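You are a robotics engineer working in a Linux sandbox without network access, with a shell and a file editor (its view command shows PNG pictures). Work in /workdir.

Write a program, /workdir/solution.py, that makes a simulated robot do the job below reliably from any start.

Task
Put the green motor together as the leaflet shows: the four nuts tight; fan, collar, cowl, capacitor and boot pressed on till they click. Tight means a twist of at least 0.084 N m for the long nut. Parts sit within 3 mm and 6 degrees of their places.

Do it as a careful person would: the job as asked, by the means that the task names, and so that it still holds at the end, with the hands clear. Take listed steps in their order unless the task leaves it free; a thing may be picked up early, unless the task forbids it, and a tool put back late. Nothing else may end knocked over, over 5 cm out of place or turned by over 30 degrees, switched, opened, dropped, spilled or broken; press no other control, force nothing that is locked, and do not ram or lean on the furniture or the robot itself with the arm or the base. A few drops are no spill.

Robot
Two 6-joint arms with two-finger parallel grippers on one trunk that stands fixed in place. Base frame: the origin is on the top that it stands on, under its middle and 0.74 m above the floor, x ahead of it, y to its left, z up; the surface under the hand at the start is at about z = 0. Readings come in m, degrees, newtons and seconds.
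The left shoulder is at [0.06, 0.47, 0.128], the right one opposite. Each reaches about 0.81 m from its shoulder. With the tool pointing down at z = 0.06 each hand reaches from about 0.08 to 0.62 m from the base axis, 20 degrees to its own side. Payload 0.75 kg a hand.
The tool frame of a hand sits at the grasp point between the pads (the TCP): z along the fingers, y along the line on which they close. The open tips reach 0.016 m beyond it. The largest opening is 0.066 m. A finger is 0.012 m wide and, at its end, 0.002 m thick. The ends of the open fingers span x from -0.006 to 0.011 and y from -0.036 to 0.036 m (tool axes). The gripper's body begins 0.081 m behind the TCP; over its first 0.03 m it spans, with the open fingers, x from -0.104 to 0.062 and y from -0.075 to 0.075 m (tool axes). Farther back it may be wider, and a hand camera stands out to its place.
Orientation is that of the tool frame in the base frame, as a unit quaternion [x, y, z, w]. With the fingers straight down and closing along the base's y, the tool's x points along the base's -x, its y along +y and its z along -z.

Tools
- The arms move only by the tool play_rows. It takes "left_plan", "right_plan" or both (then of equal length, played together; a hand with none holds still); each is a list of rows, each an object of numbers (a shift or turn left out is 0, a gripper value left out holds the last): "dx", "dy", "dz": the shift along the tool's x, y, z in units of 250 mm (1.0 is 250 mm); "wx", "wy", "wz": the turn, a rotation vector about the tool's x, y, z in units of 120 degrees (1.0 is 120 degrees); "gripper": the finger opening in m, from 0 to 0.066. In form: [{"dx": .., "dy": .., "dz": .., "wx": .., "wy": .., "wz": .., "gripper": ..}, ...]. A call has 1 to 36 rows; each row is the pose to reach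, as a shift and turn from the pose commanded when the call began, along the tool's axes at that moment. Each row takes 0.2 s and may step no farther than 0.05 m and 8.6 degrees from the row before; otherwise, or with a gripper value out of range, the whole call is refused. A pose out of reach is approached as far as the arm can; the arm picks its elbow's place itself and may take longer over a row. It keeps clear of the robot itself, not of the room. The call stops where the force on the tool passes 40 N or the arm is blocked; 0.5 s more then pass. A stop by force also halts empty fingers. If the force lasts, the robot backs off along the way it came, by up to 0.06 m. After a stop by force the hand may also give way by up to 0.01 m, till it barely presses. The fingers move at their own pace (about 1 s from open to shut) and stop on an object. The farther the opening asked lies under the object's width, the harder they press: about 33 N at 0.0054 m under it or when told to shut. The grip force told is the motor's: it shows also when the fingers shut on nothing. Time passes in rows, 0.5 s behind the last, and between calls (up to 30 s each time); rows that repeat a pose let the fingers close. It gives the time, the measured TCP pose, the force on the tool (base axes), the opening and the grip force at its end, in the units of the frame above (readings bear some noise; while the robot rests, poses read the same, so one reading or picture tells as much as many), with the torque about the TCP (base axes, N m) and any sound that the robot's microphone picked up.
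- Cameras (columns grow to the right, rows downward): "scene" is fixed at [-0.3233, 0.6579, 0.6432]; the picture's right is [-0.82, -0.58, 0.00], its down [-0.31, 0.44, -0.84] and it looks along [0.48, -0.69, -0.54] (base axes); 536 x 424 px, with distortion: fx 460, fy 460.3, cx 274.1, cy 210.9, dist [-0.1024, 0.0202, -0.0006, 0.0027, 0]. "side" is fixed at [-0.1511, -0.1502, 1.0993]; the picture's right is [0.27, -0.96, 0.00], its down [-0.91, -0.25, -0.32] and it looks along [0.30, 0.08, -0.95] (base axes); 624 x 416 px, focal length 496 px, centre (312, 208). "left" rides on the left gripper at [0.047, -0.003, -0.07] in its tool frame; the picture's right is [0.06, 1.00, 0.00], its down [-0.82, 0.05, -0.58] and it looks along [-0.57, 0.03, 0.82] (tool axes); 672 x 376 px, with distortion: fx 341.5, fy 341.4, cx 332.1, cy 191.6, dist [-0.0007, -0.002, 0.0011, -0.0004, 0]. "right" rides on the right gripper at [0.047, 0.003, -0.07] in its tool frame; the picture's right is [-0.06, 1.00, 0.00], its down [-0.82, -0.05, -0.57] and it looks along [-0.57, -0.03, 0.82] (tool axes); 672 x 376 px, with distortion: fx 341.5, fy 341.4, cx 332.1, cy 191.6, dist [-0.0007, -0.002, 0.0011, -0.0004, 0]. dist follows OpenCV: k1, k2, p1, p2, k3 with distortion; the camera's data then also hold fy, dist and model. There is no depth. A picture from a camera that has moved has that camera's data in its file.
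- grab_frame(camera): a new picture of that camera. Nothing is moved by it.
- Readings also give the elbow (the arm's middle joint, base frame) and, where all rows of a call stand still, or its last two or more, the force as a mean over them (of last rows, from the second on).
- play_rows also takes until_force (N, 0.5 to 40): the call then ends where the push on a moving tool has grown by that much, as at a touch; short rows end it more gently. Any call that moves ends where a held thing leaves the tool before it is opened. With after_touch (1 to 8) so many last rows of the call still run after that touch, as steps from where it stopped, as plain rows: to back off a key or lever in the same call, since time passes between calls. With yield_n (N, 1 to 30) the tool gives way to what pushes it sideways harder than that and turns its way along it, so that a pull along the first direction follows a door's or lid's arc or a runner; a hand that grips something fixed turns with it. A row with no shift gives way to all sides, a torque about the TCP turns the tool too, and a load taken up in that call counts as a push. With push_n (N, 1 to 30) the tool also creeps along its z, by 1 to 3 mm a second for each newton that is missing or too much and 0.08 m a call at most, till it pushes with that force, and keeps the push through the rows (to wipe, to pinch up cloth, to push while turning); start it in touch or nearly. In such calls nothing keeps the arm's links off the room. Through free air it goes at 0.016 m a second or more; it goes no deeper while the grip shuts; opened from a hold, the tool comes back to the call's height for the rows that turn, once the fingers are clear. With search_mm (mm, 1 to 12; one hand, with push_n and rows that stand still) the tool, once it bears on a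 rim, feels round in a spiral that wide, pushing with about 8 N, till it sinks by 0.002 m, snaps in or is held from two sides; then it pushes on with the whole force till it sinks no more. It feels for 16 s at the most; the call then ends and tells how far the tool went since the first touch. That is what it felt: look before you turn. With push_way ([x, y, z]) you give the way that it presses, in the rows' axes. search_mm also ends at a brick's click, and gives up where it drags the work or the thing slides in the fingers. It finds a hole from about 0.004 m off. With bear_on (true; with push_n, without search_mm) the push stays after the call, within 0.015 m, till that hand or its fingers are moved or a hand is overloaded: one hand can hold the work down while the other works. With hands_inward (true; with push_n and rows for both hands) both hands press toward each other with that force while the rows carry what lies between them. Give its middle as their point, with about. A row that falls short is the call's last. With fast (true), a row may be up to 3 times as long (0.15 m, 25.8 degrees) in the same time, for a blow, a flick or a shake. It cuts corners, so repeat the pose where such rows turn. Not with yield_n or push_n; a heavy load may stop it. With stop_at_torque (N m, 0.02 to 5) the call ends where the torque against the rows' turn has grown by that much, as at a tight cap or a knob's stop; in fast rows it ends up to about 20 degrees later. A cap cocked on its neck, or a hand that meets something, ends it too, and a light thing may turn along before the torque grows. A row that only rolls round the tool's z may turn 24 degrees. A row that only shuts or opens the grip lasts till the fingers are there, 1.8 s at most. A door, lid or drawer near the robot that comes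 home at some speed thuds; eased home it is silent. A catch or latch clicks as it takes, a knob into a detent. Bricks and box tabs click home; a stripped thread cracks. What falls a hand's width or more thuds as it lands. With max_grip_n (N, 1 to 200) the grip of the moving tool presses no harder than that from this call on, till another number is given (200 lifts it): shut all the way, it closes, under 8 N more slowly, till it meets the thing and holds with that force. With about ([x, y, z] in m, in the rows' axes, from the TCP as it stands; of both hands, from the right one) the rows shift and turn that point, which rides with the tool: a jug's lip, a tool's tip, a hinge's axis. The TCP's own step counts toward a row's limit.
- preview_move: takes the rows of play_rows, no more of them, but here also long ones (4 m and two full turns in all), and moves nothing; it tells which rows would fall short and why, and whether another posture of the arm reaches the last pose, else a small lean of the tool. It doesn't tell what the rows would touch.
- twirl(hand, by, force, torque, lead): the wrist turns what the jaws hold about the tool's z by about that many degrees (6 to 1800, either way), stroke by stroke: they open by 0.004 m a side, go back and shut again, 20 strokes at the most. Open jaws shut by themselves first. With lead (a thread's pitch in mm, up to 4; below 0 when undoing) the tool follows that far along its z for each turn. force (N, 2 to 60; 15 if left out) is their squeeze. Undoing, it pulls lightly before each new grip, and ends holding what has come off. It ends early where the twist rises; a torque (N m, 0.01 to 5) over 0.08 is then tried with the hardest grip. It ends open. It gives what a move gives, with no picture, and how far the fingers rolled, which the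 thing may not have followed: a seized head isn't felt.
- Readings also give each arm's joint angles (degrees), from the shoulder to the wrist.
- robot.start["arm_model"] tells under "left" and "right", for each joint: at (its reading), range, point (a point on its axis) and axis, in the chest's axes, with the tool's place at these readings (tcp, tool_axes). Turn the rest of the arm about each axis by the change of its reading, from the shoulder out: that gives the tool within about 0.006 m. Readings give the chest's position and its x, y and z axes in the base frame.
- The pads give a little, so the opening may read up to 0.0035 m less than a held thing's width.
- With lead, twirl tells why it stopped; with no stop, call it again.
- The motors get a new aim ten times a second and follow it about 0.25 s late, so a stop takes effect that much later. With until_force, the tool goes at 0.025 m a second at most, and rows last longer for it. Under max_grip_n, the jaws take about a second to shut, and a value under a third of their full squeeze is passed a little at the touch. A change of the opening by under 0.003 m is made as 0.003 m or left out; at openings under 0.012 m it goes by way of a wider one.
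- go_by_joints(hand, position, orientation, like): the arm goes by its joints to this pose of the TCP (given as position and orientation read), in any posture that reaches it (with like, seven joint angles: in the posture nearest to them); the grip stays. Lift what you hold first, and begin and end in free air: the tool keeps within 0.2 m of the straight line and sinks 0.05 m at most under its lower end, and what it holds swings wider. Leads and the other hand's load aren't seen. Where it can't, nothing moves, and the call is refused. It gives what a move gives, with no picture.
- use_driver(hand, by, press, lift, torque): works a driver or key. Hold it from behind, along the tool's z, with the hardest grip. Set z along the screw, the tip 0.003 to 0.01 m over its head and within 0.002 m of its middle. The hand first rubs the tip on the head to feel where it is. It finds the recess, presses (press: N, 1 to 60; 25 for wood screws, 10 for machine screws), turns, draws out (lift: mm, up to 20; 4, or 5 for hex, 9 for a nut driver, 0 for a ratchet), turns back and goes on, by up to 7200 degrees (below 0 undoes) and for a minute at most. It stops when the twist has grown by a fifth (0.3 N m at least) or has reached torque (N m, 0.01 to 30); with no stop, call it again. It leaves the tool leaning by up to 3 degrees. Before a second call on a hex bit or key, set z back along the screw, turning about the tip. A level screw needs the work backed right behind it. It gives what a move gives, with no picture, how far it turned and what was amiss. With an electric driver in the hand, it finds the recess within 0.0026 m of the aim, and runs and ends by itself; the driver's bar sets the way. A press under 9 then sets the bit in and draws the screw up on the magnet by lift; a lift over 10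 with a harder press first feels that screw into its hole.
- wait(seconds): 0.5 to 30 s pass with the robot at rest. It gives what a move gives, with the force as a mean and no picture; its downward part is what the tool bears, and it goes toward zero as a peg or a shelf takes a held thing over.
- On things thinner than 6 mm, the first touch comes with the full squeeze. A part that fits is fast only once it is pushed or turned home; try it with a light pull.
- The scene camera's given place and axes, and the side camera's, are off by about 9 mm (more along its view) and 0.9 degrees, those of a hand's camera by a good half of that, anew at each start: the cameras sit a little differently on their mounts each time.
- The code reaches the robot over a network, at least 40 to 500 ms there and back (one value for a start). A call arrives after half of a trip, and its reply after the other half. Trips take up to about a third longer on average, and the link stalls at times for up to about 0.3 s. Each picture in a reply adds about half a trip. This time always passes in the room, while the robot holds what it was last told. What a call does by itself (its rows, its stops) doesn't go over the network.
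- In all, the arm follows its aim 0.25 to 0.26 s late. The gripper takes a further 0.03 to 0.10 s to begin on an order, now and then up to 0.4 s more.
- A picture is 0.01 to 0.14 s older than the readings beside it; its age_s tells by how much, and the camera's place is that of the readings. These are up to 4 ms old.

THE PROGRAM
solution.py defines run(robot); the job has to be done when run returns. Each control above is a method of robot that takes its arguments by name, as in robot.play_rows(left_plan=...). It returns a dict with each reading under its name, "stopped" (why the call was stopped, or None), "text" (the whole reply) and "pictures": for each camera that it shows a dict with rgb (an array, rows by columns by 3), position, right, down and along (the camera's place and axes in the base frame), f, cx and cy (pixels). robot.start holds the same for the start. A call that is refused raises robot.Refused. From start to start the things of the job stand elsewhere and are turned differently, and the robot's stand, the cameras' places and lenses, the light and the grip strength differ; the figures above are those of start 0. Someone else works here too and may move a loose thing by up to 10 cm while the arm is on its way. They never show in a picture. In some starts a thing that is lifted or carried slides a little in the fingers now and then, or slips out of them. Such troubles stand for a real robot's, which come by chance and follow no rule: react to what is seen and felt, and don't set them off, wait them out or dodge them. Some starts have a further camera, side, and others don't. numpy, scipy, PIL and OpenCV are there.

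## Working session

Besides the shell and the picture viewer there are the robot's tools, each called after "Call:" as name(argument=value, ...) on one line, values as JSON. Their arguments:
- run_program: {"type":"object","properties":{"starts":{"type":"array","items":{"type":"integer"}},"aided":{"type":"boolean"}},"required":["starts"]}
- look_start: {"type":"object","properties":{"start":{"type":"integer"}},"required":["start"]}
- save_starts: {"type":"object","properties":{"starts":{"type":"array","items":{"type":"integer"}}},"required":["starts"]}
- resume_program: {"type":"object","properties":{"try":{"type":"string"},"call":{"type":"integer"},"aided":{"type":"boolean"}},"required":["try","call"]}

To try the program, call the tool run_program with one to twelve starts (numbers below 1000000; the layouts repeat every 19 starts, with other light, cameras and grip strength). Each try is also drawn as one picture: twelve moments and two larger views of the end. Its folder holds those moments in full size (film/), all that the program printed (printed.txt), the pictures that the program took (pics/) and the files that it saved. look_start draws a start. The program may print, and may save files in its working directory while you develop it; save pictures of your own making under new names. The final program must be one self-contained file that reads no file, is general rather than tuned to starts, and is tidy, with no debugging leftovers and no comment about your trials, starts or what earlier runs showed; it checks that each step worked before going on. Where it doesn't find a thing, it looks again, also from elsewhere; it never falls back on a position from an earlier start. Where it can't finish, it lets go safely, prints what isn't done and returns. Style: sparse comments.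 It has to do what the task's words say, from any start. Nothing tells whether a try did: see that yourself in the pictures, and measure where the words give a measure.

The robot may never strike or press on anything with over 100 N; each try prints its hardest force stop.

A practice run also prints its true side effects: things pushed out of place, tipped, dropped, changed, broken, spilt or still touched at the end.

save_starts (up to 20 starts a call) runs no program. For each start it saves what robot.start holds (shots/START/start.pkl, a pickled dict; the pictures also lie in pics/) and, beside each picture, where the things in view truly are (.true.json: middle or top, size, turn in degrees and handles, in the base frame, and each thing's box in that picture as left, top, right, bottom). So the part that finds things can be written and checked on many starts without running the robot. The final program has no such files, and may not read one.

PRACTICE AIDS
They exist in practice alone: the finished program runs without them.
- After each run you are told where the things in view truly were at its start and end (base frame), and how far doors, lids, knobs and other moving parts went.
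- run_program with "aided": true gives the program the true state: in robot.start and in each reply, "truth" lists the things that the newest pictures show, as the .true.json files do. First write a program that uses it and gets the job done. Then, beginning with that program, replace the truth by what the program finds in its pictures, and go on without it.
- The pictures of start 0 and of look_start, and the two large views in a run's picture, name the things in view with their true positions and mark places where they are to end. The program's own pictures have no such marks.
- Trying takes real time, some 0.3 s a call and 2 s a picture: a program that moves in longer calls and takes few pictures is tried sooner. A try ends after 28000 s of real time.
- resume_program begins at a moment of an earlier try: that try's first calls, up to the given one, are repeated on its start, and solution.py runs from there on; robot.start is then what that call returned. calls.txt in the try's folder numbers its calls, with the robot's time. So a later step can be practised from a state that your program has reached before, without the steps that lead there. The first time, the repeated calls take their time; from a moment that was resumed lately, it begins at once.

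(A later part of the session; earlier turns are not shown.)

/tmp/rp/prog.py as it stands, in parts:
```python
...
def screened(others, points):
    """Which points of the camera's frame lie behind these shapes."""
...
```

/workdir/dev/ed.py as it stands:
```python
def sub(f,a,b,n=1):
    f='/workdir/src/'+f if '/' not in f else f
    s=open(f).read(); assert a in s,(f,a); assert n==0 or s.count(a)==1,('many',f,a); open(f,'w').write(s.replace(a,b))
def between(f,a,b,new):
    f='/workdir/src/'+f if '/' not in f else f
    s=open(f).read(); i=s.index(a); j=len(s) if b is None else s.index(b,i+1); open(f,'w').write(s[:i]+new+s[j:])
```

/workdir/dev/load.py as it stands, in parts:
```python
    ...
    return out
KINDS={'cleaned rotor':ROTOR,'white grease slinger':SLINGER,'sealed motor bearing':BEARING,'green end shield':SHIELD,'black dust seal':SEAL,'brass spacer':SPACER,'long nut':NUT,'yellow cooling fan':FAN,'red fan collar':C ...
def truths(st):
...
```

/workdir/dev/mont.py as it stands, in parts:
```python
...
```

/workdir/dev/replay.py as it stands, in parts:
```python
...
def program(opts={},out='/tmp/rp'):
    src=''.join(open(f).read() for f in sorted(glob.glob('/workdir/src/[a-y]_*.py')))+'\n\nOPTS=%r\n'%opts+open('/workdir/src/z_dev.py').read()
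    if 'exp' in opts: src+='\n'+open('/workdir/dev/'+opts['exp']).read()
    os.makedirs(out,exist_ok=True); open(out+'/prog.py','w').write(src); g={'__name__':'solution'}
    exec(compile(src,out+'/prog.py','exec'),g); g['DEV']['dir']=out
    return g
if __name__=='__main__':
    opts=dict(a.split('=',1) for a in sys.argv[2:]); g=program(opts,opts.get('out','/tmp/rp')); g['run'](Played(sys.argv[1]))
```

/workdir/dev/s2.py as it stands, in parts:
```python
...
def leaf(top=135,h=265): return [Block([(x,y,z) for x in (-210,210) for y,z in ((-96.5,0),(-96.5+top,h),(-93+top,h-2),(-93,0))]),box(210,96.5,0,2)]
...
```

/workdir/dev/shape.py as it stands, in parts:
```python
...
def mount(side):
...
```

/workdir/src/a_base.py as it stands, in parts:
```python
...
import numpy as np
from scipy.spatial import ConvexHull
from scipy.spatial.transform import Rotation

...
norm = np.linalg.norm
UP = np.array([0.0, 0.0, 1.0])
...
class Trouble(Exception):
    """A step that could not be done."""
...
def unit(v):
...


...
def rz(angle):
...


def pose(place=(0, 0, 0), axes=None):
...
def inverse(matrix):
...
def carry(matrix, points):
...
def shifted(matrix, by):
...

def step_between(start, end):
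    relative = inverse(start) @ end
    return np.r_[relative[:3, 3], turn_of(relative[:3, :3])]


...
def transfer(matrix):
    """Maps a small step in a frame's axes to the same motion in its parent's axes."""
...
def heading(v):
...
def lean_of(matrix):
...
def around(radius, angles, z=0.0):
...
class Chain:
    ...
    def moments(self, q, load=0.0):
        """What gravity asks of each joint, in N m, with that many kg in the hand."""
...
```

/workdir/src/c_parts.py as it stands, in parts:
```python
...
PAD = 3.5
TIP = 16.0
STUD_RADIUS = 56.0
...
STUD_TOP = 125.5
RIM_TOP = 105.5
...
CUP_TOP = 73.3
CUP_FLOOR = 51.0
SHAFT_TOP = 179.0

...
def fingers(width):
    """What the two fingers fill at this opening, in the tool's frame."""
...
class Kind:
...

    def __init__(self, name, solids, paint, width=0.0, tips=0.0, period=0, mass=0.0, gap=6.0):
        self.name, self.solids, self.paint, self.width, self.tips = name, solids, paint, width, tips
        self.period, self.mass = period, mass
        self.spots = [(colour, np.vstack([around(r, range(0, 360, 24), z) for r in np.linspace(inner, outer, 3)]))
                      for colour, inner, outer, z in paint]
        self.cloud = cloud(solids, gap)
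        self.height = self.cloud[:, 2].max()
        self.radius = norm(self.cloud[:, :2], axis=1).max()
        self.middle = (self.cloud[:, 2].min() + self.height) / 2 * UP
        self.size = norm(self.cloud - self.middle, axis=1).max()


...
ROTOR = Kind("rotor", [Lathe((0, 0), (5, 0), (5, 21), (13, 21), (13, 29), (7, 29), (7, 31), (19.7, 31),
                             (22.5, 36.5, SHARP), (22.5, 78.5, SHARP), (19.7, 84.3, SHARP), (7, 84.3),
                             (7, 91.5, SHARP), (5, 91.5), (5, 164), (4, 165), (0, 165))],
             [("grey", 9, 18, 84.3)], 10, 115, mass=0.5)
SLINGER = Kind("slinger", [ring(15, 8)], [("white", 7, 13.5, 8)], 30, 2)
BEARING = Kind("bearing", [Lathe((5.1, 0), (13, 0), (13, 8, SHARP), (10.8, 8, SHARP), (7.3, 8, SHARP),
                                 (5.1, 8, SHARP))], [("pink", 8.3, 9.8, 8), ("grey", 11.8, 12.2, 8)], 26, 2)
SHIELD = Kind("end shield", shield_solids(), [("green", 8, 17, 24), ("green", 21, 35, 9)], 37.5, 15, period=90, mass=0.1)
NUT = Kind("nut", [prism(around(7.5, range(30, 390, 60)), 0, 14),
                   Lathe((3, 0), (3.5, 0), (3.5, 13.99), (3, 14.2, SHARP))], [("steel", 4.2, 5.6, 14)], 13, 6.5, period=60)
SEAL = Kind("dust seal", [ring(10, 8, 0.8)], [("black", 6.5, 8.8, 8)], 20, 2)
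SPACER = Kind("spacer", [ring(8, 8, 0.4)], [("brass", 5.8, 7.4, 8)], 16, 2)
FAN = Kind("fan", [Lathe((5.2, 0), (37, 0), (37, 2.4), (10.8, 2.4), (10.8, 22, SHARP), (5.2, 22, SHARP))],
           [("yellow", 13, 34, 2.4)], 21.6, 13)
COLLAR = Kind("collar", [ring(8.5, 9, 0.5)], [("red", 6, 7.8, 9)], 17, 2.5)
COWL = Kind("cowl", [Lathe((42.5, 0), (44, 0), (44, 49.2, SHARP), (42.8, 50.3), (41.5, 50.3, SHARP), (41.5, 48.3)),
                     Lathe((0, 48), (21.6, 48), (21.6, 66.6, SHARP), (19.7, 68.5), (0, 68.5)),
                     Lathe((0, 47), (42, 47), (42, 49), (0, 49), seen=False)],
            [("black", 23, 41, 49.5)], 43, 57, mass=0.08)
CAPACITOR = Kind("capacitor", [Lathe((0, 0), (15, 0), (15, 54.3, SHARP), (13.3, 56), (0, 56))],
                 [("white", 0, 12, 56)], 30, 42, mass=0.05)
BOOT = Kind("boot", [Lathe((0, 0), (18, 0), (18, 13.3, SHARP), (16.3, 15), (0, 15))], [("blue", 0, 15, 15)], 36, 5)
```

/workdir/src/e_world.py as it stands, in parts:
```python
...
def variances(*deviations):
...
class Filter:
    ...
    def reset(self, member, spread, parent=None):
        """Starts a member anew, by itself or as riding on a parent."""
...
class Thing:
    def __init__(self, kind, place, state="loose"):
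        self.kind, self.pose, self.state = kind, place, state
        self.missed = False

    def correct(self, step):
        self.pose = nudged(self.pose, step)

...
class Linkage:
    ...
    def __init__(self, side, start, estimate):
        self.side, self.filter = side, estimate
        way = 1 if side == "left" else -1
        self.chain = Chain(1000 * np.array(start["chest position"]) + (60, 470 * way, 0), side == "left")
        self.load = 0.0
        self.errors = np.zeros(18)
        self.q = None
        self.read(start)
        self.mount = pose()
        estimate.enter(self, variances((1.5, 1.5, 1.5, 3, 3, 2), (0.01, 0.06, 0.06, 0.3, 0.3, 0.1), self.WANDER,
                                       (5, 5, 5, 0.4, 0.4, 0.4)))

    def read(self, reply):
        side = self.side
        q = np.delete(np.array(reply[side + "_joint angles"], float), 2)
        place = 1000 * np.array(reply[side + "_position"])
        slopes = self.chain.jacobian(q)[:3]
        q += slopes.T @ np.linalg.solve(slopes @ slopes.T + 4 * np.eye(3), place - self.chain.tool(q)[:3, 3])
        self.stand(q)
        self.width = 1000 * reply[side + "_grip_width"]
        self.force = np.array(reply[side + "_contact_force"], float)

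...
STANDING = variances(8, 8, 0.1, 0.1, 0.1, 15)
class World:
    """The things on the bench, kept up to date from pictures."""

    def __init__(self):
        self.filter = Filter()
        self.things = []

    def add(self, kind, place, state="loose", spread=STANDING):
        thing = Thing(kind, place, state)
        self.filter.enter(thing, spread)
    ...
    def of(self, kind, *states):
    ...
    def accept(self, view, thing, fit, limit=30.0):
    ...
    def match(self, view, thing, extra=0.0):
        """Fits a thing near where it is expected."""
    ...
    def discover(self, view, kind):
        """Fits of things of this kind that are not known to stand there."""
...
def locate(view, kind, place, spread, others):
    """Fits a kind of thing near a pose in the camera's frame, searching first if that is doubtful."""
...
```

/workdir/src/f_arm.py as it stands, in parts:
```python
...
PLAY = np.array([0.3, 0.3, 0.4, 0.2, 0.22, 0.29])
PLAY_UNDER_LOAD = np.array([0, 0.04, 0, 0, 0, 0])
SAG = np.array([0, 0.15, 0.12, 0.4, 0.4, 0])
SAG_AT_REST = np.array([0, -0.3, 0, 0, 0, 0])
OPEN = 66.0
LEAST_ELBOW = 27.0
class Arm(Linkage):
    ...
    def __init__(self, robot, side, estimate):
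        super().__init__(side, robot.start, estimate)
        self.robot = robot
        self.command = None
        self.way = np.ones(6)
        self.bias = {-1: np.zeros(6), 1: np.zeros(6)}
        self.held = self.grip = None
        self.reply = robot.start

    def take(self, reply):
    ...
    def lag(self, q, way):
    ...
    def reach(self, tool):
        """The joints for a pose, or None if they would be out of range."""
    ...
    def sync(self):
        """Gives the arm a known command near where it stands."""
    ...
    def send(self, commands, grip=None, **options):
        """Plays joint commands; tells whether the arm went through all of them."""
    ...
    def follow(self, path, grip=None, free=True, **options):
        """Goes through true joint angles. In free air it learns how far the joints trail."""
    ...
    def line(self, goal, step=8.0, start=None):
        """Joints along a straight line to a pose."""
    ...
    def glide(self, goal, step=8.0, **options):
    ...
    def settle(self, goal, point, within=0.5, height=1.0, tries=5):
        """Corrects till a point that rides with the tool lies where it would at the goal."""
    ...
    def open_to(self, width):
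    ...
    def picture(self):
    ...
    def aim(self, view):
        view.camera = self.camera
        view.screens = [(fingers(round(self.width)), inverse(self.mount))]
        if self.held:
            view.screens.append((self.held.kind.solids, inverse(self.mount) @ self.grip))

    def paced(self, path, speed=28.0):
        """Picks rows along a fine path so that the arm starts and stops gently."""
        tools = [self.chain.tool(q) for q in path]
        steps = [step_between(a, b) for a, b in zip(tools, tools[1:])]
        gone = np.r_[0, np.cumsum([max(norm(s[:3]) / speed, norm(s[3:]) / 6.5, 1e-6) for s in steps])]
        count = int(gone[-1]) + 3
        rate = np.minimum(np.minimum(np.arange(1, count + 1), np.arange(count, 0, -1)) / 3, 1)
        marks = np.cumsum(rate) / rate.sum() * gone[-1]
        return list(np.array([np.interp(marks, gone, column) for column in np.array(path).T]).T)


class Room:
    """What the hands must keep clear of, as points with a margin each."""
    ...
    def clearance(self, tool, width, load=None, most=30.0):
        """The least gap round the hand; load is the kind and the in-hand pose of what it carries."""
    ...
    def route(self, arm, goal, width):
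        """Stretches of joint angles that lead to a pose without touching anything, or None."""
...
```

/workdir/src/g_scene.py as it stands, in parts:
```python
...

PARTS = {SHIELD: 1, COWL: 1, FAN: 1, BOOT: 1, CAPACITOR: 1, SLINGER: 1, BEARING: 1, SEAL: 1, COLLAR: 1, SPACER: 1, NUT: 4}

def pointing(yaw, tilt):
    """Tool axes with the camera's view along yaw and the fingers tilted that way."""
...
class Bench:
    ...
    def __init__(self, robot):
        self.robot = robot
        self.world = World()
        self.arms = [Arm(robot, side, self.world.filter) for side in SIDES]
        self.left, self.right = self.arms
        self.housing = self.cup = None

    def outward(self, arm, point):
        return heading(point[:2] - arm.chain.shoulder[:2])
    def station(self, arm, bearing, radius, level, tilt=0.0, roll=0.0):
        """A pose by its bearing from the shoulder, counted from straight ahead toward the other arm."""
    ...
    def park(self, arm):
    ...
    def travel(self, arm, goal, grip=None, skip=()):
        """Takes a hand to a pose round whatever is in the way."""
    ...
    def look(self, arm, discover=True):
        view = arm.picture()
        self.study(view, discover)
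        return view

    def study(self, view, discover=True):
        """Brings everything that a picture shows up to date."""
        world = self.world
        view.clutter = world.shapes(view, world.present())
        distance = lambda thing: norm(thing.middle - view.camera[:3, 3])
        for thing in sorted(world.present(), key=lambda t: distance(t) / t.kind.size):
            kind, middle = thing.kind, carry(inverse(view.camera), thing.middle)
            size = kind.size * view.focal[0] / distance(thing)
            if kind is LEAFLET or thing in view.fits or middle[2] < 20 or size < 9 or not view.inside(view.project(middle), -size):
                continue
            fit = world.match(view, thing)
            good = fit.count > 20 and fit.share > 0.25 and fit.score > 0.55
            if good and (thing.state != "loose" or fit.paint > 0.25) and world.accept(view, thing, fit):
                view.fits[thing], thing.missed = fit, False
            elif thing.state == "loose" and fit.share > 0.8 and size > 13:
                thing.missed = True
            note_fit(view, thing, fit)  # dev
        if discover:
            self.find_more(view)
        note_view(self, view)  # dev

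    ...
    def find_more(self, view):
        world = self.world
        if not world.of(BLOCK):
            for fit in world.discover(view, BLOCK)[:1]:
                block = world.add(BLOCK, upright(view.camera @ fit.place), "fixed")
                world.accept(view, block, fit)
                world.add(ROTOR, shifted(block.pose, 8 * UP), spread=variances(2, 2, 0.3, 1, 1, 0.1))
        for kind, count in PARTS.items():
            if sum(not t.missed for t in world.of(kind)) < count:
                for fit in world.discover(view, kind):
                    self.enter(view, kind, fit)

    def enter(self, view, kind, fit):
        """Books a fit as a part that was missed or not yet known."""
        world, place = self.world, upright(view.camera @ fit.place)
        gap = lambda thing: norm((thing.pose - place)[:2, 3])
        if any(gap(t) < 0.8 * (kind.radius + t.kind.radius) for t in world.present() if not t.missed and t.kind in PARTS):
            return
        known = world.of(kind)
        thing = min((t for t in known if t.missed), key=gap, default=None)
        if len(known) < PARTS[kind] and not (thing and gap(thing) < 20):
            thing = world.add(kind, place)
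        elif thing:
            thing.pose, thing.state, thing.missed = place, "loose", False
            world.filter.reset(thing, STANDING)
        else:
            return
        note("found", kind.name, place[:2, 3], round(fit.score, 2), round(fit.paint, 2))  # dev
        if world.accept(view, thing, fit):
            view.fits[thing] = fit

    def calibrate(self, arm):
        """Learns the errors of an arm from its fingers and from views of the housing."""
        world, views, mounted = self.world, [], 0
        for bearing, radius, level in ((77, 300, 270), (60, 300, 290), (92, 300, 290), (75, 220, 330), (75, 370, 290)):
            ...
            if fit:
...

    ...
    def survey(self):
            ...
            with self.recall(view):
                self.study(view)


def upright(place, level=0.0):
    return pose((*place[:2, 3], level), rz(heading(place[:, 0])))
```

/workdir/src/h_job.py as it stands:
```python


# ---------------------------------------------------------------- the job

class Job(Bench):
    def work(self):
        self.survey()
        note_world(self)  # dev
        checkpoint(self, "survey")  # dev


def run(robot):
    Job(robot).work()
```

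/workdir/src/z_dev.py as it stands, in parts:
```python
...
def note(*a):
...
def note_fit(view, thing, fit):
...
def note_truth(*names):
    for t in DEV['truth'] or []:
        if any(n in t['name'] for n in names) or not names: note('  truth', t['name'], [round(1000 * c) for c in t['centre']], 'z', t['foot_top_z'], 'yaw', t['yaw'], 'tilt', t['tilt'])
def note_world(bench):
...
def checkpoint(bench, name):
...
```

View /workdir/v/a.png

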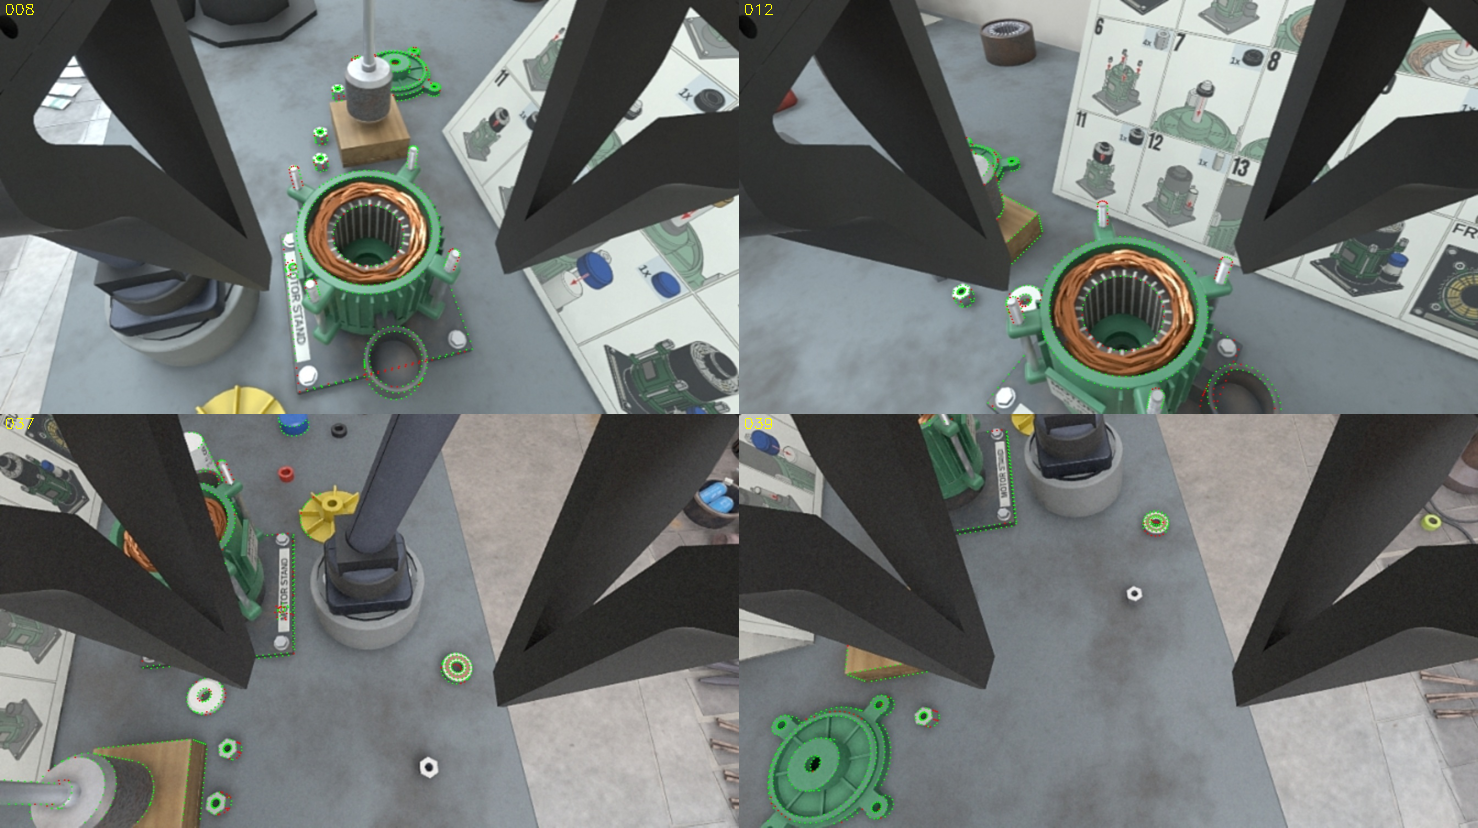

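```bash
cd /workdir; python dev/mont.py v/a.png 3 0.75 1 runs/004_start0/R_fan0.png runs/004_start0/R_fan1.png runs/004_start0/R_boot0.png runs/004_start0/L_sling0.png runs/004_start0/L_sling1.png runs/004_start0/R_collar0.png; python - <<'E'
import cv2
im=cv2.imread('/workdir/v/a.png'); print(im.shape)
E
```

```text
(564, 1512, 3)
```

View /workdir/v/a.png

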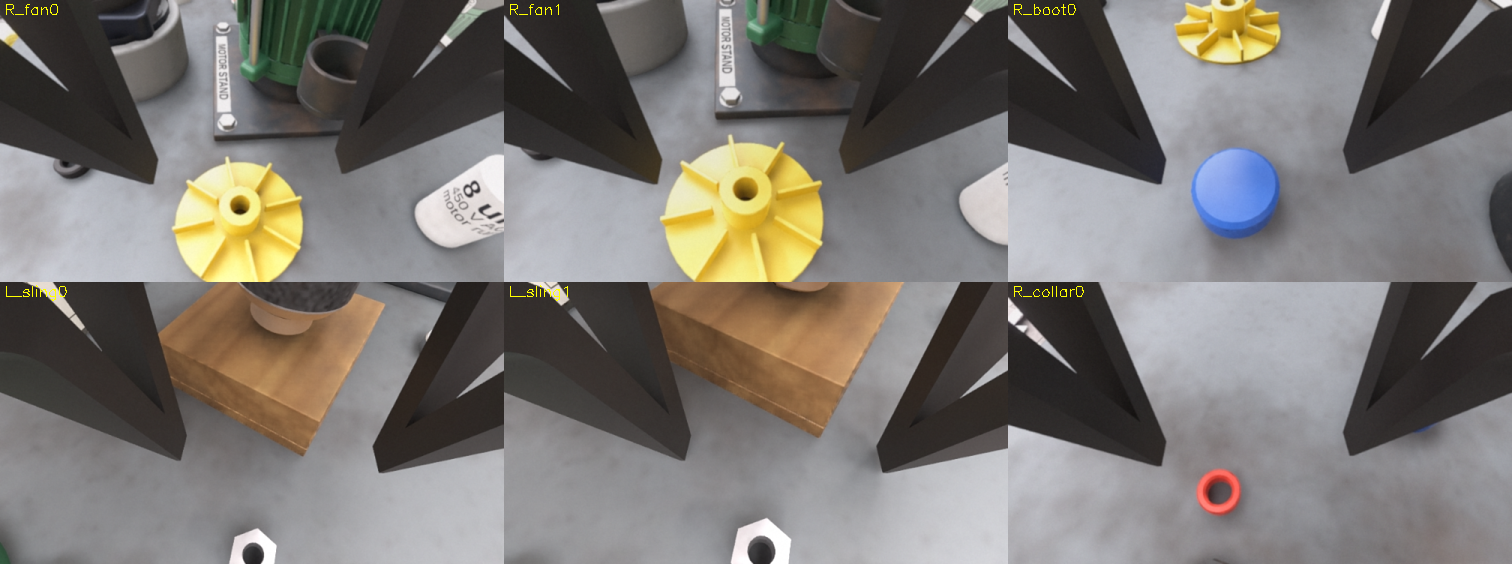

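```bash
cd /workdir; python - <<'E'
exec(open('/workdir/dev/ed.py').read())
sub('e_world.py','''        self.missed = False

''','''        self.missed = False
        self.evidence = 0.0

''')
between('g_scene.py','            fit = world.match(view, thing)\n','        if discover:','''            fit = world.match(view, thing)
            good = fit.count > 20 and fit.share > 0.25 and fit.score > 0.55
            if good and (thing.state != "loose" or fit.paint > 0.25) and world.accept(view, thing, fit):
                view.fits[thing], thing.missed = fit, False
                thing.evidence += fit.score - 0.65
            elif thing.state == "loose" and fit.share > 0.8 and size > 13:
                thing.missed = True
            note_fit(view, thing, fit)  # dev
''')
between('g_scene.py','        for kind, count in PARTS.items():','    def calibrate(','''        for kind, count in PARTS.items():
            if kind is NUT and not self.surveyed or sum(not t.missed for t in world.of(kind)) < count:
                for fit in world.discover(view, kind):
                    self.enter(view, kind, fit)

    def enter(self, view, kind, fit):
        """Books a fit as a part that was missed or not yet known."""
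        world, place = self.world, upright(view.camera @ fit.place)
        taken = Room(world, [t for t in world.things if t.missed]).points
        if norm(taken[taken[:, 2] < 20, :2] - place[:2, 3], axis=1).min() < 0.6 * kind.width / 2 + 2:
            return
        gap = lambda thing: norm((thing.pose - place)[:2, 3])
        thing = min((t for t in world.of(kind) if t.missed), key=gap, default=None)
        if not (thing and gap(thing) < 20) and (len(world.of(kind)) < PARTS[kind] or not self.surveyed):
            thing = world.add(kind, place)
        elif thing:
            thing.pose, thing.state, thing.missed = place, "loose", False
            world.filter.reset(thing, STANDING)
        else:
            return
        note("found", kind.name, place[:2, 3], round(fit.score, 2), round(fit.paint, 2))  # dev
        thing.evidence = fit.score - 0.65
        if world.accept(view, thing, fit):
            view.fits[thing] = fit

''')
sub('g_scene.py','''        self.housing = self.cup = None
''','''        self.housing = self.cup = None
        self.surveyed = False
''')
sub('g_scene.py','''                self.study(view)

''','''                self.study(view)
        for kind, count in PARTS.items():
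            for thing in sorted(self.world.of(kind), key=lambda t: (t.missed, -t.evidence))[count:]:
                self.world.things.remove(thing)
        self.surveyed = True

''')
sub('f_arm.py','''        self.held = self.grip = None
        self.reply = robot.start
''','''        self.held = self.seen = None
        self.reply = robot.start

    @property
    def grip(self):
        """The pose of the held part in the tool's frame."""
        return self.mount @ self.seen
''')
sub('f_arm.py',"inverse(self.mount) @ self.grip))","self.seen))")
sub('f_arm.py','''    def paced(self''','''    def feel(self, view, doubt=1.0):
        """Fits the held part in a picture; tells whether it was found."""
        kind, tips = self.held.kind, transfer(inverse(self.grip) @ pose((PAD, 0, TIP)))
        for scale in (doubt, 4 * doubt):
            spread = tips @ variances(0.7 * scale, 0.4, 0.6 * scale, 0.5, 1.2 * scale, 1.0 * scale) @ tips.T
            fit = locate(view, kind, self.seen, spread, view.screens[:1])
            note("feel", kind.name, scale, fit.score, fit.paint, step_between(self.grip, self.mount @ fit.place))  # dev
            note_fit(view, self.held, fit)  # dev
            if fit.score > 0.6:
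                self.seen = fit.place
                self.aim(view)
                return True
        return False

    def paced(self''')
sub('g_scene.py','''        view = arm.picture()
        self.study(view, discover)
''','''        view = arm.picture()
        view.gripped = arm.held and arm.feel(view)
        self.study(view, discover)
''')
E
cat > src/h_hand.py <<'E'


# ---------------------------------------------------------------- taking and putting down

TILTS = (0, 10, 20, -10, 30, -20, 40)
HOVER = 45.0


def backed(tool, by):
    return shifted(tool, -by * tool[:3, 2])


def opening(kind):
    return min(kind.width + 16, OPEN)


class Hands(Bench):
    """Picks parts up and sets them down."""

    def effort(self, arm, tools, room, width, bound=np.inf):
        """How awkward it is to pass through these poses; infinite if it cannot be done."""
        joints = [arm.reach(tool) for tool in tools]
        if any(q is None for q in joints):
            return np.inf
        cost = max(abs(q[5]) / 110 + abs(q[3]) / 40 + max(0, 50 - q[2]) / 12 + max(0, q[2] - 140) / 12 for q in joints)
        if cost >= bound:
            return np.inf
        gap = min(room.clearance(tool, width, most=14) for tool in tools)
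        return cost + (14 - gap) / 3 if gap > 2 else np.inf

    def grasp(self, arm, kind, place, tilt, room):
        """The effort and the tool's pose of the best grasp with this tilt."""
        best, flats = (np.inf, None), heading(place[:, 0]) + 30
        for yaw in flats + np.arange(0, 360, 60) if kind is NUT else range(0, 360, 15):
            axes = pointing(yaw, tilt)
            tips = carry(place, (kind.tips + 5.2 * abs(np.sin(np.radians(tilt))) * (kind.height < 20)) * UP)
            tool = pose(tips - axes @ (kind.pad, 0, TIP), axes)
            cost = self.effort(arm, (tool, backed(tool, HOVER), shifted(tool, 35 * UP)), room, opening(kind), best[0])
            if cost < best[0]:
                best = cost, tool
        return best

    def delivery(self, arm, kind, grip, stations, room, period):
        """The effort and the part's turn with which it best passes through these poses."""
        best = np.inf, None
        for yaw in range(0, 360, period or 15):
            tools = [place @ pose(axes=rz(yaw)) @ inverse(grip) for place in stations]
            cost = self.effort(arm, tools, room, kind.width + 10, best[0])
            if cost < best[0]:
                best = cost, yaw
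        return best

    def choose(self, thing, place, stations, arms, tilts, period=0):
        """The effort, arm and grasp that best take a thing from a place to its stations."""
        room, best = Room(self.world, [thing]), (np.inf, None, None)
        for tilt, arm in itertools.product(tilts, arms):
            cost = abs(tilt - thing.kind.tilt) / 12
            if cost < best[0]:
                taking, tool = self.grasp(arm, thing.kind, place, tilt, room)
                if cost + taking < best[0]:
                    cost += taking + self.delivery(arm, thing.kind, inverse(tool) @ place, stations, room, period)[0]
                    if cost < best[0]:
                        best = cost, arm, tool
        return best

    def free_spots(self, thing):
        """Upright poses on the bench with room round them, the roomiest first."""
        points = Room(self.world, [thing]).points[:, :2]
        spots = np.mgrid[-105:331:15.0, -360:361:15.0].reshape(2, -1).T
        gaps = np.minimum(cKDTree(points).query(spots)[0] - thing.kind.radius, 60)
        return [(gap, pose((*spot, 0))) for gap, spot in sorted(zip(gaps, spots.tolist()), reverse=True) if gap > 18]

    def take(self, arm, thing, tool):
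        """Picks a thing up with the grasp that was planned for it."""
        kind, hold = thing.kind, inverse(thing.pose) @ tool
        planned = thing.pose[:3, 3].copy()

        def goal():
            level = upright(thing.pose, thing.pose[2, 3])
            return level @ hold if kind is NUT else pose(level[:3, 3] + tool[:3, 3] - planned, tool[:3, :3])

        self.travel(arm, backed(tool, HOVER), opening(kind))
        for gap in (14 + kind.height - kind.tips if kind.height < 30 else 20, 0):
            view = self.look(arm)
            if thing not in view.fits or norm(thing.pose[:3, 3] - planned) > 12:
                thing.missed = thing not in view.fits
                raise Trouble("the %s was not where it had been" % kind.name)
            if Room(self.world, [thing]).clearance(goal(), opening(kind)) < 0.5:
                raise Trouble("something is in the way of the %s" % kind.name)
            arm.glide(backed(goal(), gap), 5.0)
        arm.settle(goal(), (PAD, 0, TIP), within=0.9, height=0.7, tries=3)
        note_truth(kind.name[-4:])  # dev
        self.look(arm, discover=False)
        arm.settle(goal(), (PAD, 0, TIP), within=1.2, height=0.9, tries=2)
        grip = inverse(arm.tool) @ thing.pose
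        arm.open_to(0)
        note("closed", kind.name, arm.width, arm.reply[arm.side + "_finger_force"], grip[:3, 3])  # dev
        if not kind.width - 4.5 < arm.width < kind.width + 1.5:
            arm.open_to(opening(kind))
            thing.missed = True
            raise Trouble("the fingers missed the %s" % kind.name)
        grip[1, 3] -= carry(grip, kind.tips * UP)[1]
        arm.held, arm.seen, thing.state = thing, inverse(arm.mount) @ grip, "held"
        arm.load = kind.mass
        if not arm.glide(shifted(arm.tool, 35 * UP), 6.0, free=False):
            raise Trouble("the %s could not be lifted" % kind.name)
        if not self.look(arm).gripped:
            raise Trouble("the %s is not in the fingers as it should be" % kind.name)

    def let_go(self, arm, place, state, parent=None):
        thing = arm.held
        arm.open_to(thing.kind.width + 10)
        arm.held, arm.load = None, 0.0
        thing.pose, thing.state, thing.missed = place, state, False
        self.world.filter.reset(thing, variances(0.4, 0.4, 1.0, 0.5, 0.5, 1.0) if parent else variances(2, 2, 0.1, 0.1, 0.1, 8), parent)

    def set_down(self, arm, spot):
        """Stands the held part on the bench."""
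        thing = arm.held
        yaw = self.delivery(arm, thing.kind, arm.grip, [shifted(spot, h * UP) for h in (0, 30)], Room(self.world), 0)[1]
        if yaw is None:
            raise Trouble("the %s cannot be set down" % thing.kind.name)
        tool = spot @ pose(axes=rz(yaw)) @ inverse(arm.grip)
        self.travel(arm, shifted(tool, 30 * UP))
        self.look(arm)
        tool = spot @ pose(axes=rz(yaw)) @ inverse(arm.grip)
        arm.glide(shifted(tool, 4 * UP), 6.0)
        arm.glide(shifted(tool, -1 * UP), 2.0, free=False)
        self.let_go(arm, upright(arm.tool @ arm.grip), "loose")
        arm.glide(shifted(arm.tool, 35 * UP))
        self.look(arm)

    def relay(self, thing, stations, tilts):
        """Moves a thing to where an arm can take it to its stations."""
        best = (np.inf,)
        spots = [spot for spot in self.free_spots(thing) if abs(spot[1][1, 3]) < 170]
        for gap, spot in spots[:40:2] + spots[40::6]:
            cost = (60 - gap) / 20
            if cost < best[0]:
                cost += self.choose(thing, spot, stations, self.arms, tilts)[0]
            if cost < best[0]:
                first, arm, tool = self.choose(thing, thing.pose, [shifted(spot, h * UP) for h in (0, 30)], self.arms, TILTS)
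                best = min(best, (cost + first, arm, tool, spot), key=lambda option: option[0])
            if best[0] < 5:
                break
        if best[0] == np.inf:
            raise Trouble("the %s is out of reach" % thing.kind.name)
        note("relay", best[0], best[1].side, best[3][:2, 3])  # dev
        self.take(best[1], thing, best[2])
        self.set_down(best[1], best[3])
E
cat > src/i_job.py <<'E'


# ---------------------------------------------------------------- the job

class Step:
    """One part's way in. home and gates are heights of its foot; at each gate it has to pass a rim."""

    def __init__(self, kind, guide, home, gates, press=False, covers=(), angle=0):
        self.kind, self.guide, self.home, self.gates = kind, guide, home, gates
        self.press, self.covers, self.angle = press, covers, angle
        self.thing, self.done = None, False


def steps():
    return [Step(ROTOR, "housing", ROTOR_HOME, (66.0,)),
            Step(SLINGER, "shaft", 105.5, (SHAFT_TOP,)),
            Step(BEARING, "shaft", 113.5, (SHAFT_TOP,)),
            Step(SHIELD, "shaft", RIM_TOP, (SHAFT_TOP - 18.2, STUD_TOP), covers=(SLINGER, BEARING)),
            *(Step(NUT, "stud", 114.3, (STUD_TOP,), angle=angle) for angle in (45, 225, 135, 315)),
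            Step(SEAL, "shaft", 129.5, (SHAFT_TOP,)),
            Step(SPACER, "shaft", 137.5, (SHAFT_TOP,)),
            Step(FAN, "shaft", 145.5, (SHAFT_TOP,), press=True),
            Step(COLLAR, "shaft", 167.5, (SHAFT_TOP,), press=True),
            Step(COWL, "housing", 113.9, (152.0, 119.3), press=True, covers=(ROTOR, SEAL, SPACER, FAN, COLLAR)),
            Step(CAPACITOR, "cup", CUP_FLOOR, (CUP_TOP,), press=True),
            Step(BOOT, "capacitor", 96.0, (CUP_FLOOR + 56,), press=True)]


class Job(Hands):
    def __init__(self, robot):
        super().__init__(robot)
        self.steps = steps()

    def base(self, step):
        """The thing that guides a step's part."""
        guides = {"shaft": self.world.of(ROTOR), "cup": [self.cup], "capacitor": self.world.of(CAPACITOR)}
        return guides.get(step.guide, [self.housing])[0]

    def station_of(self, step, level):
        """The part's pose when its foot is at this level on its way in."""
        base = self.housing if step.kind is SHIELD and level < STUD_TOP + 10 else self.base(step)
        foot = {ROTOR: ROTOR_HOME, CAPACITOR: CUP_FLOOR}.get(base.kind, 0.0)
        offset = around(STUD_RADIUS if step.guide == "stud" else 0, step.angle, level - foot)
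        return pose(carry(base.pose, offset), self.housing.pose[:3, :3])

    def above(self, step):
        return {ROTOR: STUD_TOP + 10, SHIELD: SHAFT_TOP + 10, COWL: SHAFT_TOP + 10}.get(step.kind, step.gates[0] + 16)

    def stations(self, step):
        return [self.station_of(step, level) for level in (step.home, step.gates[0], self.above(step))]

    def fetch(self, step):
        """Gets the step's part into a hand that can put it in."""
        kind, tilts = step.kind, (0,) if step.kind is NUT else TILTS
        period = 90 * (kind is SHIELD)
        things = [t for t in self.world.of(kind, "loose") if not t.missed]
        if not things:
            raise Trouble("the %s was not found" % kind.name)
        plans = [(*self.choose(t, t.pose, self.stations(step), self.arms, tilts, period), t) for t in things]
        cost, arm, tool, thing = min(plans, key=lambda plan: plan[0])
        if cost == np.inf:
            thing = min(things, key=lambda t: abs(t.pose[1, 3]))
            self.relay(thing, self.stations(step), tilts)
            cost, arm, tool = self.choose(thing, thing.pose, self.stations(step), self.arms, tilts, period)
            if cost == np.inf:
                raise Trouble("the %s is out of reach" % kind.name)
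        note("plan", kind.name, arm.side, cost, thing.pose[:3, 3], "tilt", 180 - lean_of(tool), arm.chain.joints(tool))  # dev
        self.take(arm, thing, tool)
        return arm

    def vantage(self, arm, step, tool):
        """A pose near this one from which the held part does not hide where it is to go."""
        room, level = Room(self.world), min(step.gates[0] + 30 * (step.kind is ROTOR), SHAFT_TOP)
        level = SHAFT_TOP if step.kind in (SHIELD, COWL) else level
        mouth = carry(self.station_of(step, level), around({"stud": 3, "cup": 17, "capacitor": 15}.get(step.guide, 5), range(0, 360, 30)))
        ahead, best = unit(-tool[:3, 0] * [1, 1, 0]), (-1, tool)
        for by in (0, 8, 14, 20, -20, -35, -50, -65, -80):
            moved = shifted(tool, by * ahead)
            seen = carry(inverse(moved @ arm.mount), mouth)
            shown = (~screened([(fingers(round(arm.width)), inverse(arm.mount)), (arm.held.kind.solids, arm.seen)], seen)
                     & (np.abs(seen[:, 1] / seen[:, 2]) < 0.5)).mean() - abs(by) / 250
            if shown > best[0] and arm.reach(moved) is not None and room.clearance(moved, arm.width, (step.kind, arm.grip)) > 5:
                best = shown, moved
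        return best[1]

    def insert(self, arm, step):
        kind = step.kind
        cost, yaw = self.delivery(arm, kind, arm.grip, self.stations(step), Room(self.world), 90 * (kind is SHIELD))
        if yaw is None:
            raise Trouble("the %s cannot be brought to its place" % kind.name)
        tool = lambda level: self.station_of(step, level) @ pose(axes=rz(yaw)) @ inverse(arm.grip)
        foot = lambda: carry(inverse(self.housing.pose) @ arm.tool, arm.grip[:3, 3])[2]
        note("deliver", cost, yaw, arm.chain.joints(tool(step.home)))  # dev
        self.travel(arm, self.vantage(arm, step, tool(self.above(step))))
        self.look(arm)
        arm.glide(tool(self.above(step)))
        for gate in step.gates:
            contact = carry(arm.grip, {ROTOR: 33, SHIELD: 18.2 * (gate > STUD_TOP)}.get(kind, 0) * UP)
            arm.glide(tool(gate + 9), 6.0, free=gate == step.gates[0])
            self.look(arm, discover=False)
            arm.glide(tool(gate + 5.5))
            arm.settle(tool(gate + 3), contact, within=0.5, height=1.2)
            note_truth(kind.name[-4:])  # dev
            self.look(arm, discover=False)
            arm.settle(tool(gate + 3), contact, within=0.6, height=1.2, tries=3)
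            checkpoint(self, "gate " + kind.name)  # dev
            through = max(gate - 7, step.home - 1) if kind is not NUT else gate - 3
            arm.glide(tool(through), 2.0, free=False)
            note("gate", gate, "foot", foot(), "off", carry(arm.tool, contact) - carry(tool(through), contact), arm.force)  # dev
            if foot() > gate - 2 and kind is not NUT and not step.press:
                self.look(arm, discover=False)
                raise Trouble("the %s does not go in" % kind.name)
        if kind is NUT:
            return self.screw(arm, step)
        if foot() > step.home + 8:
            arm.glide(tool(step.home + 5), 5.0, free=False)
            note("near", foot(), arm.force)  # dev
        arm.glide(tool(step.home - 2), 2.0, free=False)
        note("seat", foot(), arm.force)  # dev
        self.look(arm, discover=False)
        note_truth(kind.name[-4:])  # dev
        if step.press:
            checkpoint(self, "press " + kind.name)  # dev
            down = (arm.chain.tool(arm.command)[:3, :3].T @ -UP).tolist()
            arm.send([arm.command] * 10, push_n=25, push_way=down)
            note("pressed", foot(), arm.force, arm.reply["text"][:300])  # dev
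            self.look(arm, discover=False)
            note_truth(kind.name[-4:])  # dev
        step.thing = arm.held
        self.let_go(arm, self.station_of(step, step.home) @ pose(axes=rz(yaw)), "placed", self.base(step))
        self.withdraw(arm, step)

    def withdraw(self, arm, step):
        arm.glide(shifted(arm.tool, 25 * UP), 5.0, free=False)
        arm.sync()
        self.look(arm)
        note("placed", step.kind.name, step_between(self.housing.pose, step.thing.pose))  # dev
        note_truth(step.kind.name[-4:])  # dev
        for kind in step.covers:
            self.world.of(kind)[0].state = "covered"
        step.done = True

    def screw(self, arm, step):
        checkpoint(self, "screw")  # dev
        step.thing = arm.held
        for _ in range(4):
            arm.take(self.robot.twirl(hand=arm.side, by=1800, torque=0.15, lead=1.0))
            note("twirl", arm.reply["text"][:400], carry(arm.tool, (0, 0, TIP)))  # dev
            arm.command = arm.q - arm.lag(arm.q, np.zeros(6))
            if arm.reply["stopped"]:
                break
        self.let_go(arm, self.station_of(step, step.home), "placed", self.housing)
        self.withdraw(arm, step)

    def work(self):
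        if not self.surveyed:
            self.survey()
            note_world(self)  # dev
        for step in self.steps:
            if not step.done:
                checkpoint(self, step.kind.name)  # dev
                self.insert(self.fetch(step), step)
        for arm in self.arms:
            self.park(arm)


def run(robot):
    Job(robot).work()
E
rm src/h_job.py
python - <<'E'
exec(open('/workdir/dev/ed.py').read())
sub('a_base.py','import ConvexHull','import ConvexHull, cKDTree')
sub('c_parts.py','SHAFT_TOP = 179.0','ROTOR_HOME = 14.0\nSHAFT_TOP = 179.0')
sub('c_parts.py','period=0, mass=0.0, gap=6.0):','period=0, mass=0.0, gap=6.0, pad=PAD, tilt=5):')
sub('c_parts.py','self.period, self.mass = period, mass','self.period, self.mass, self.pad, self.tilt = period, mass, pad, tilt')
sub('c_parts.py','13, 6.5, period=60)','13, 6.5, period=60, pad=0.5)')
E
cat > dev/fake.py <<'E'
"""fake.py START...: runs the sources on a kinematic stand-in with perfect sight, to test planning and control flow."""
import sys,pickle,glob,json,time
sys.path.insert(0,'/workdir/dev')
from replay import program
import numpy as np
LEAF={}
def world(g,st):
    K={'cleaned rotor':'ROTOR','white grease slinger':'SLINGER','sealed motor bearing':'BEARING','green end shield':'SHIELD','black dust seal':'SEAL','brass spacer':'SPACER','long nut':'NUT','yellow cooling fan':'FAN','red fan collar':'COLLAR','black fan cowl':'COWL','white motor capacitor':'CAPACITOR','blue capacitor boot':'BOOT'}
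    out=[];leaf=None
    for f in glob.glob(f'/workdir/shots/{st}/pics/*.true.json'):
        for t in json.load(open(f))['things']:
            if 'leaflet' in t['name']: leaf=t
            if t['name'] in K and not any(k is g[K[t['name']]] and abs(p[0,3]-1000*t['centre'][0])+abs(p[1,3]-1000*t['centre'][1])<2 for k,p in out):
                out.append((g[K[t['name']]],g['pose']([1000*t['centre'][0],1000*t['centre'][1],1000*t['foot_top_z'][0]],g['rz'](t['yaw']+90))))
    return out,leaf
class Fake:
    class Refused(Exception): pass
    def __init__(s,g,st):
        s.g=g; s.start=pickle.load(open(f'/workdir/shots/{st}/start.pkl','rb')); s.d={k:v for k,v in s.start.items() if k!='pictures'}
        s.ch={n:g['Chain'](1000*np.array(s.start['chest position'])+(60,470*w,0),n=='left') for n,w in (('left',1),('right',-1))}
        s.q={n:np.delete(np.array(s.start[n+'_joint angles'],float),2) for n in s.ch}; s.c={n:s.q[n].copy() for n in s.ch}; s.t=0; s.rng=np.random.default_rng(st); s.bench=None
    def move(s,n,c):
        g=s.g; s.c[n]=c; m=s.ch[n].moments(c); rest=c+g['SAG_AT_REST']+g['SAG']*m; play=(g['PLAY']+g['PLAY_UNDER_LOAD']*abs(m))*(1+0.15*s.rng.normal(size=6))
        s.q[n]=np.clip(s.q[n],rest-play,rest+play)
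    def reply(s,dt):
        s.t+=dt; d=s.d; d['clock']=s.t; d['stopped']=None; d['text']=''
        for n in s.ch: d[n+'_position']=(s.ch[n].tool(s.q[n])[:3,3]/1000).round(4).tolist(); d[n+'_joint angles']=np.insert(s.q[n],2,0).round(1).tolist()
        return dict(d)
    def play_rows(s,**kw):
        g=s.g
        for n in s.ch:
            rows=kw.get(n+'_plan')
            if rows:
                assert 1<=len(rows)<=36; T=s.ch[n].tool(s.c[n]); last=T
                for r in rows:
                    P=g['nudged'](T,np.array([r[k] for k in ('dx','dy','dz','wx','wy','wz')])*np.repeat([250,120],3)); e=g['step_between'](last,P); last=P
                    assert np.linalg.norm(e[:3])<50 and np.linalg.norm(e[3:])<8.6,('row too long',e)
                    s.move(n,s.ch[n].joints(P))
                    if 'gripper' in r:
                        w=1000*r['gripper']; tip=g['carry'](s.ch[n].tool(s.q[n]),(0,0,16))
                        for t in s.bench.world.things:
                            if t.kind.width and t.state in('loose','placed') and np.linalg.norm(g['carry'](t.pose,(0,0,t.kind.tips))-tip)<7: w=max(w,t.kind.width-1)
                        s.d[n+'_grip_width']=w/1000
                dt=0.5+0.2*len(rows)
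        return s.reply(dt)
    def go_by_joints(s,hand,position,orientation):
        s.move(hand,s.ch[hand].joints(s.g['pose'](1000*np.array(position),s.g['Rotation'].from_quat(orientation).as_matrix()))); return s.reply(0.8)
    def twirl(s,hand,**kw):
        d=s.reply(20); d['stopped']='tight'; return d
    def wait(s,seconds): return s.reply(seconds)
def attempt(st,opts={}):
    g=program(opts,f'/tmp/fake{st}'); R=Fake(g,st); things,leaf=world(g,st); pose,rz=g['pose'],g['rz']; Job=g['Job']
    class Sight:
        gripped=True
        def __init__(s,b): s.fits={t:None for t in b.world.things}
    def survey(b):
        R.bench=b; W=b.world
        for a in b.arms:
            a.mount=pose((47,0,-70),np.array([[0,1,0],[-0.82,0,-0.57],[-0.57,0,0.82]]).T); a.mount[:3,:3]=g['Rotation'].from_matrix(a.mount[:3,:3]).as_matrix(); a.sync()
            a.follow(a.paced(np.linspace(a.joints,a.chain.joints(b.station(a,35,230,280)),30)),66)
        for k,p in things: W.add(k,p)
        r=W.of(g['ROTOR'])[0].pose[:3,3]; W.add(g['BLOCK'],pose(r*[1,1,0]),'fixed'); b.housing=W.add(g['HOUSING'],pose(r*[1,1,0]+(-40,-175,0)),'fixed')
        b.cup=W.add(g['CUP'],b.housing.pose@pose((0,-73,0)),'fixed')
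        if leaf: W.add(g['LEAFLET'],pose((1000*leaf['centre'][0],1000*leaf['centre'][1],0),rz(leaf['yaw']+90))@pose((-97,0,0)),'fixed')
        have={k:len(W.of(k)) for k in g['PARTS']}
        for k,n in g['PARTS'].items():
            for i in range(have[k],n):
                t=g['Thing'](k,pose()); sp=[p for gap,p in b.free_spots(t) if p[0,3]<-20 and (60<p[1,3]<300 if k.name in('nut','bearing','slinger') else -300<p[1,3]<-60)]; W.add(k,sp[R.rng.integers(len(sp))])
        b.surveyed=True
    Job.survey=survey; Job.look=lambda b,arm,**kw: Sight(b); g['checkpoint']=lambda b,n: g['note']('=====',n)
    if 'patch' in opts: exec(open('/workdir/dev/'+opts['patch']).read(),dict(g=g,R=R,np=np))
    t0=time.time(); g['run'](R); L=open(f'/tmp/fake{st}/log.txt').read().splitlines()
    print(st,'calls',g['DEV']['calls'],'sim %.0f cpu %.0f'%(R.t,time.time()-t0),' '.join('%s:%s%.0f/%.1f'%(l.split(' plan ')[1].split()[0][:4],'L' if ' left ' in l else 'R',float(l.split('tilt ')[1].split()[0]),float(l.replace('right','left').split(' left ')[1].split()[0])) if ' plan ' in l else 'RELAY' for l in L if ' plan ' in l or '] relay' in l),flush=True)
if __name__=='__main__':
    for st in [a for a in sys.argv[1:] if '=' not in a]: attempt(int(st),dict(a.split('=') for a in sys.argv[1:] if '=' in a))
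E
python dev/fake.py 0 7
```

```text
n
    Job(robot).work()
    ~~~~~~~~~~~~~~~^^
  File "/tmp/fake0/prog.py", line 1740, in work
    self.insert(self.fetch(step), step)
                ~~~~~~~~~~^^^^^^
  File "/tmp/fake0/prog.py", line 1646, in fetch
    self.take(arm, thing, tool)
    ~~~~~~~~~^^^^^^^^^^^^^^^^^^
  File "/tmp/fake0/prog.py", line 1510, in take
    self.travel(arm, backed(tool, HOVER), opening(kind))
    ~~~~~~~~~~~^^^^^^^^^^^^^^^^^^^^^^^^^^^^^^^^^^^^^^^^^
  File "/tmp/fake0/prog.py", line 1251, in travel
    raise Trouble("no free way for the %s hand" % arm.side)
solution.Trouble: no free way for the left hand

0 calls 23 sim 35 cpu 3 roto:L10/0.6 slin:L20/4.5
n
    Job(robot).work()
    ~~~~~~~~~~~~~~~^^
  File "/tmp/fake7/prog.py", line 1740, in work
    self.insert(self.fetch(step), step)
                ~~~~~~~~~~^^^^^^
  File "/tmp/fake7/prog.py", line 1646, in fetch
    self.take(arm, thing, tool)
    ~~~~~~~~~^^^^^^^^^^^^^^^^^^
  File "/tmp/fake7/prog.py", line 1510, in take
    self.travel(arm, backed(tool, HOVER), opening(kind))
    ~~~~~~~~~~~^^^^^^^^^^^^^^^^^^^^^^^^^^^^^^^^^^^^^^^^^
  File "/tmp/fake7/prog.py", line 1251, in travel
    raise Trouble("no free way for the %s hand" % arm.side)
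solution.Trouble: no free way for the left hand

7 calls 50 sim 74 cpu 7 roto:R20/1.7 slin:L20/7.0 bear:L30/7.2
```

```bash
cd /workdir; python - <<'E'
exec(open('/workdir/dev/ed.py').read())
between('f_arm.py','    def route(self',None,'''    def route(self, arm, goal, width):
        """Stretches of joint angles that lead to a pose without touching anything, or None."""
        load = arm.held and (arm.held.kind, arm.grip)
        ends = [arm.tool, goal]
        slack = [self.clearance(tool, width, load) for tool in ends]

        def bottom(tool):
            return carry(tool, carry(arm.grip, arm.held.kind.cloud) if load else [(0, 0, TIP)])[:, 2].min()

        floor = min(20.0, *(bottom(end) - 4 for end in ends))

        def safe(path, margin):
            for i in np.argsort(np.arange(len(path)) * 0.618 % 1):
                tool = arm.chain.tool(path[i])
                need = min(margin, *(gap - 1.5 + margin / 120 * norm((tool - end)[:3, 3]) for gap, end in zip(slack, ends)))
                if path[i][2] < 13 or bottom(tool) < floor or self.clearance(tool, width, load, margin + 1) < need:
                    return False
            return True

        @lru_cache(None)
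        def leg(end, level, inward, margin):
            """The way between an end and a raised pose nearer to the shoulder, if it is free."""
            way = unit((arm.chain.shoulder - ends[end][:3, 3]) * [1, 1, 0])
            if norm((arm.chain.shoulder - ends[end][:3, 3])[:2]) - inward < 120 * bool(inward):
                return None
            top = shifted(ends[end], max(level - ends[end][2, 3], 0) * UP + inward * way)
            while arm.chain.joints(top)[2] < LEAST_ELBOW - 2:
                top = shifted(top, 5 * way)
            path = [arm.chain.joints(ends[end])] + arm.line(top, 10, ends[end])
            return path if safe(path, margin) else None

        levels = min(end[2, 3] for end in ends) + np.array([0, 30, 60, 90, 120, 150, 190, 230, 270])
        options = itertools.product(levels[levels < 380], *[(0, 70, 140, 210)] * 2, (18, 10, 5))
        for level, a, b, margin in sorted(options, key=lambda o: o[0] + 0.6 * (o[1] + o[2]) - 40 * o[3]):
            out, back = leg(0, level, a, margin), leg(1, level, b, margin)
            if out and back:
                across = list(np.linspace(out[-1], back[-1], int(np.abs(back[-1] - out[-1]).max() / 1.5) + 2))
                if safe(across, margin):
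                    note("route", level, a, b, margin, slack)  # dev
                    return [path for path in (out, across, back[::-1]) if np.abs(path[-1] - path[0]).max() > 0.3]
        return None
''')
E
python dev/fake.py 0 7 2>&1 | tail -30
```

```text
0 calls 295 sim 535 cpu 71 roto:L10/0.6 slin:L20/4.5 bear:L20/6.5 end:L0/3.2 nut:L0/3.4 nut:L0/4.8 nut:L0/7.1 RELAY nut:R0/3.3 dust:R30/6.7 spac:R10/4.1 fan:R20/2.7 coll:R20/7.2 cowl:R0/0.5 capa:R10/1.3 boot:R0/3.5
7 calls 312 sim 555 cpu 76 roto:R20/1.7 slin:L20/7.0 bear:L30/7.2 end:L20/3.5 nut:L0/4.0 RELAY nut:R0/3.3 nut:L0/3.4 RELAY nut:R0/3.3 dust:R10/5.2 spac:R0/5.0 fan:R10/1.9 coll:R10/5.8 cowl:R0/0.5 capa:R20/3.6 boot:R0/2.8
```

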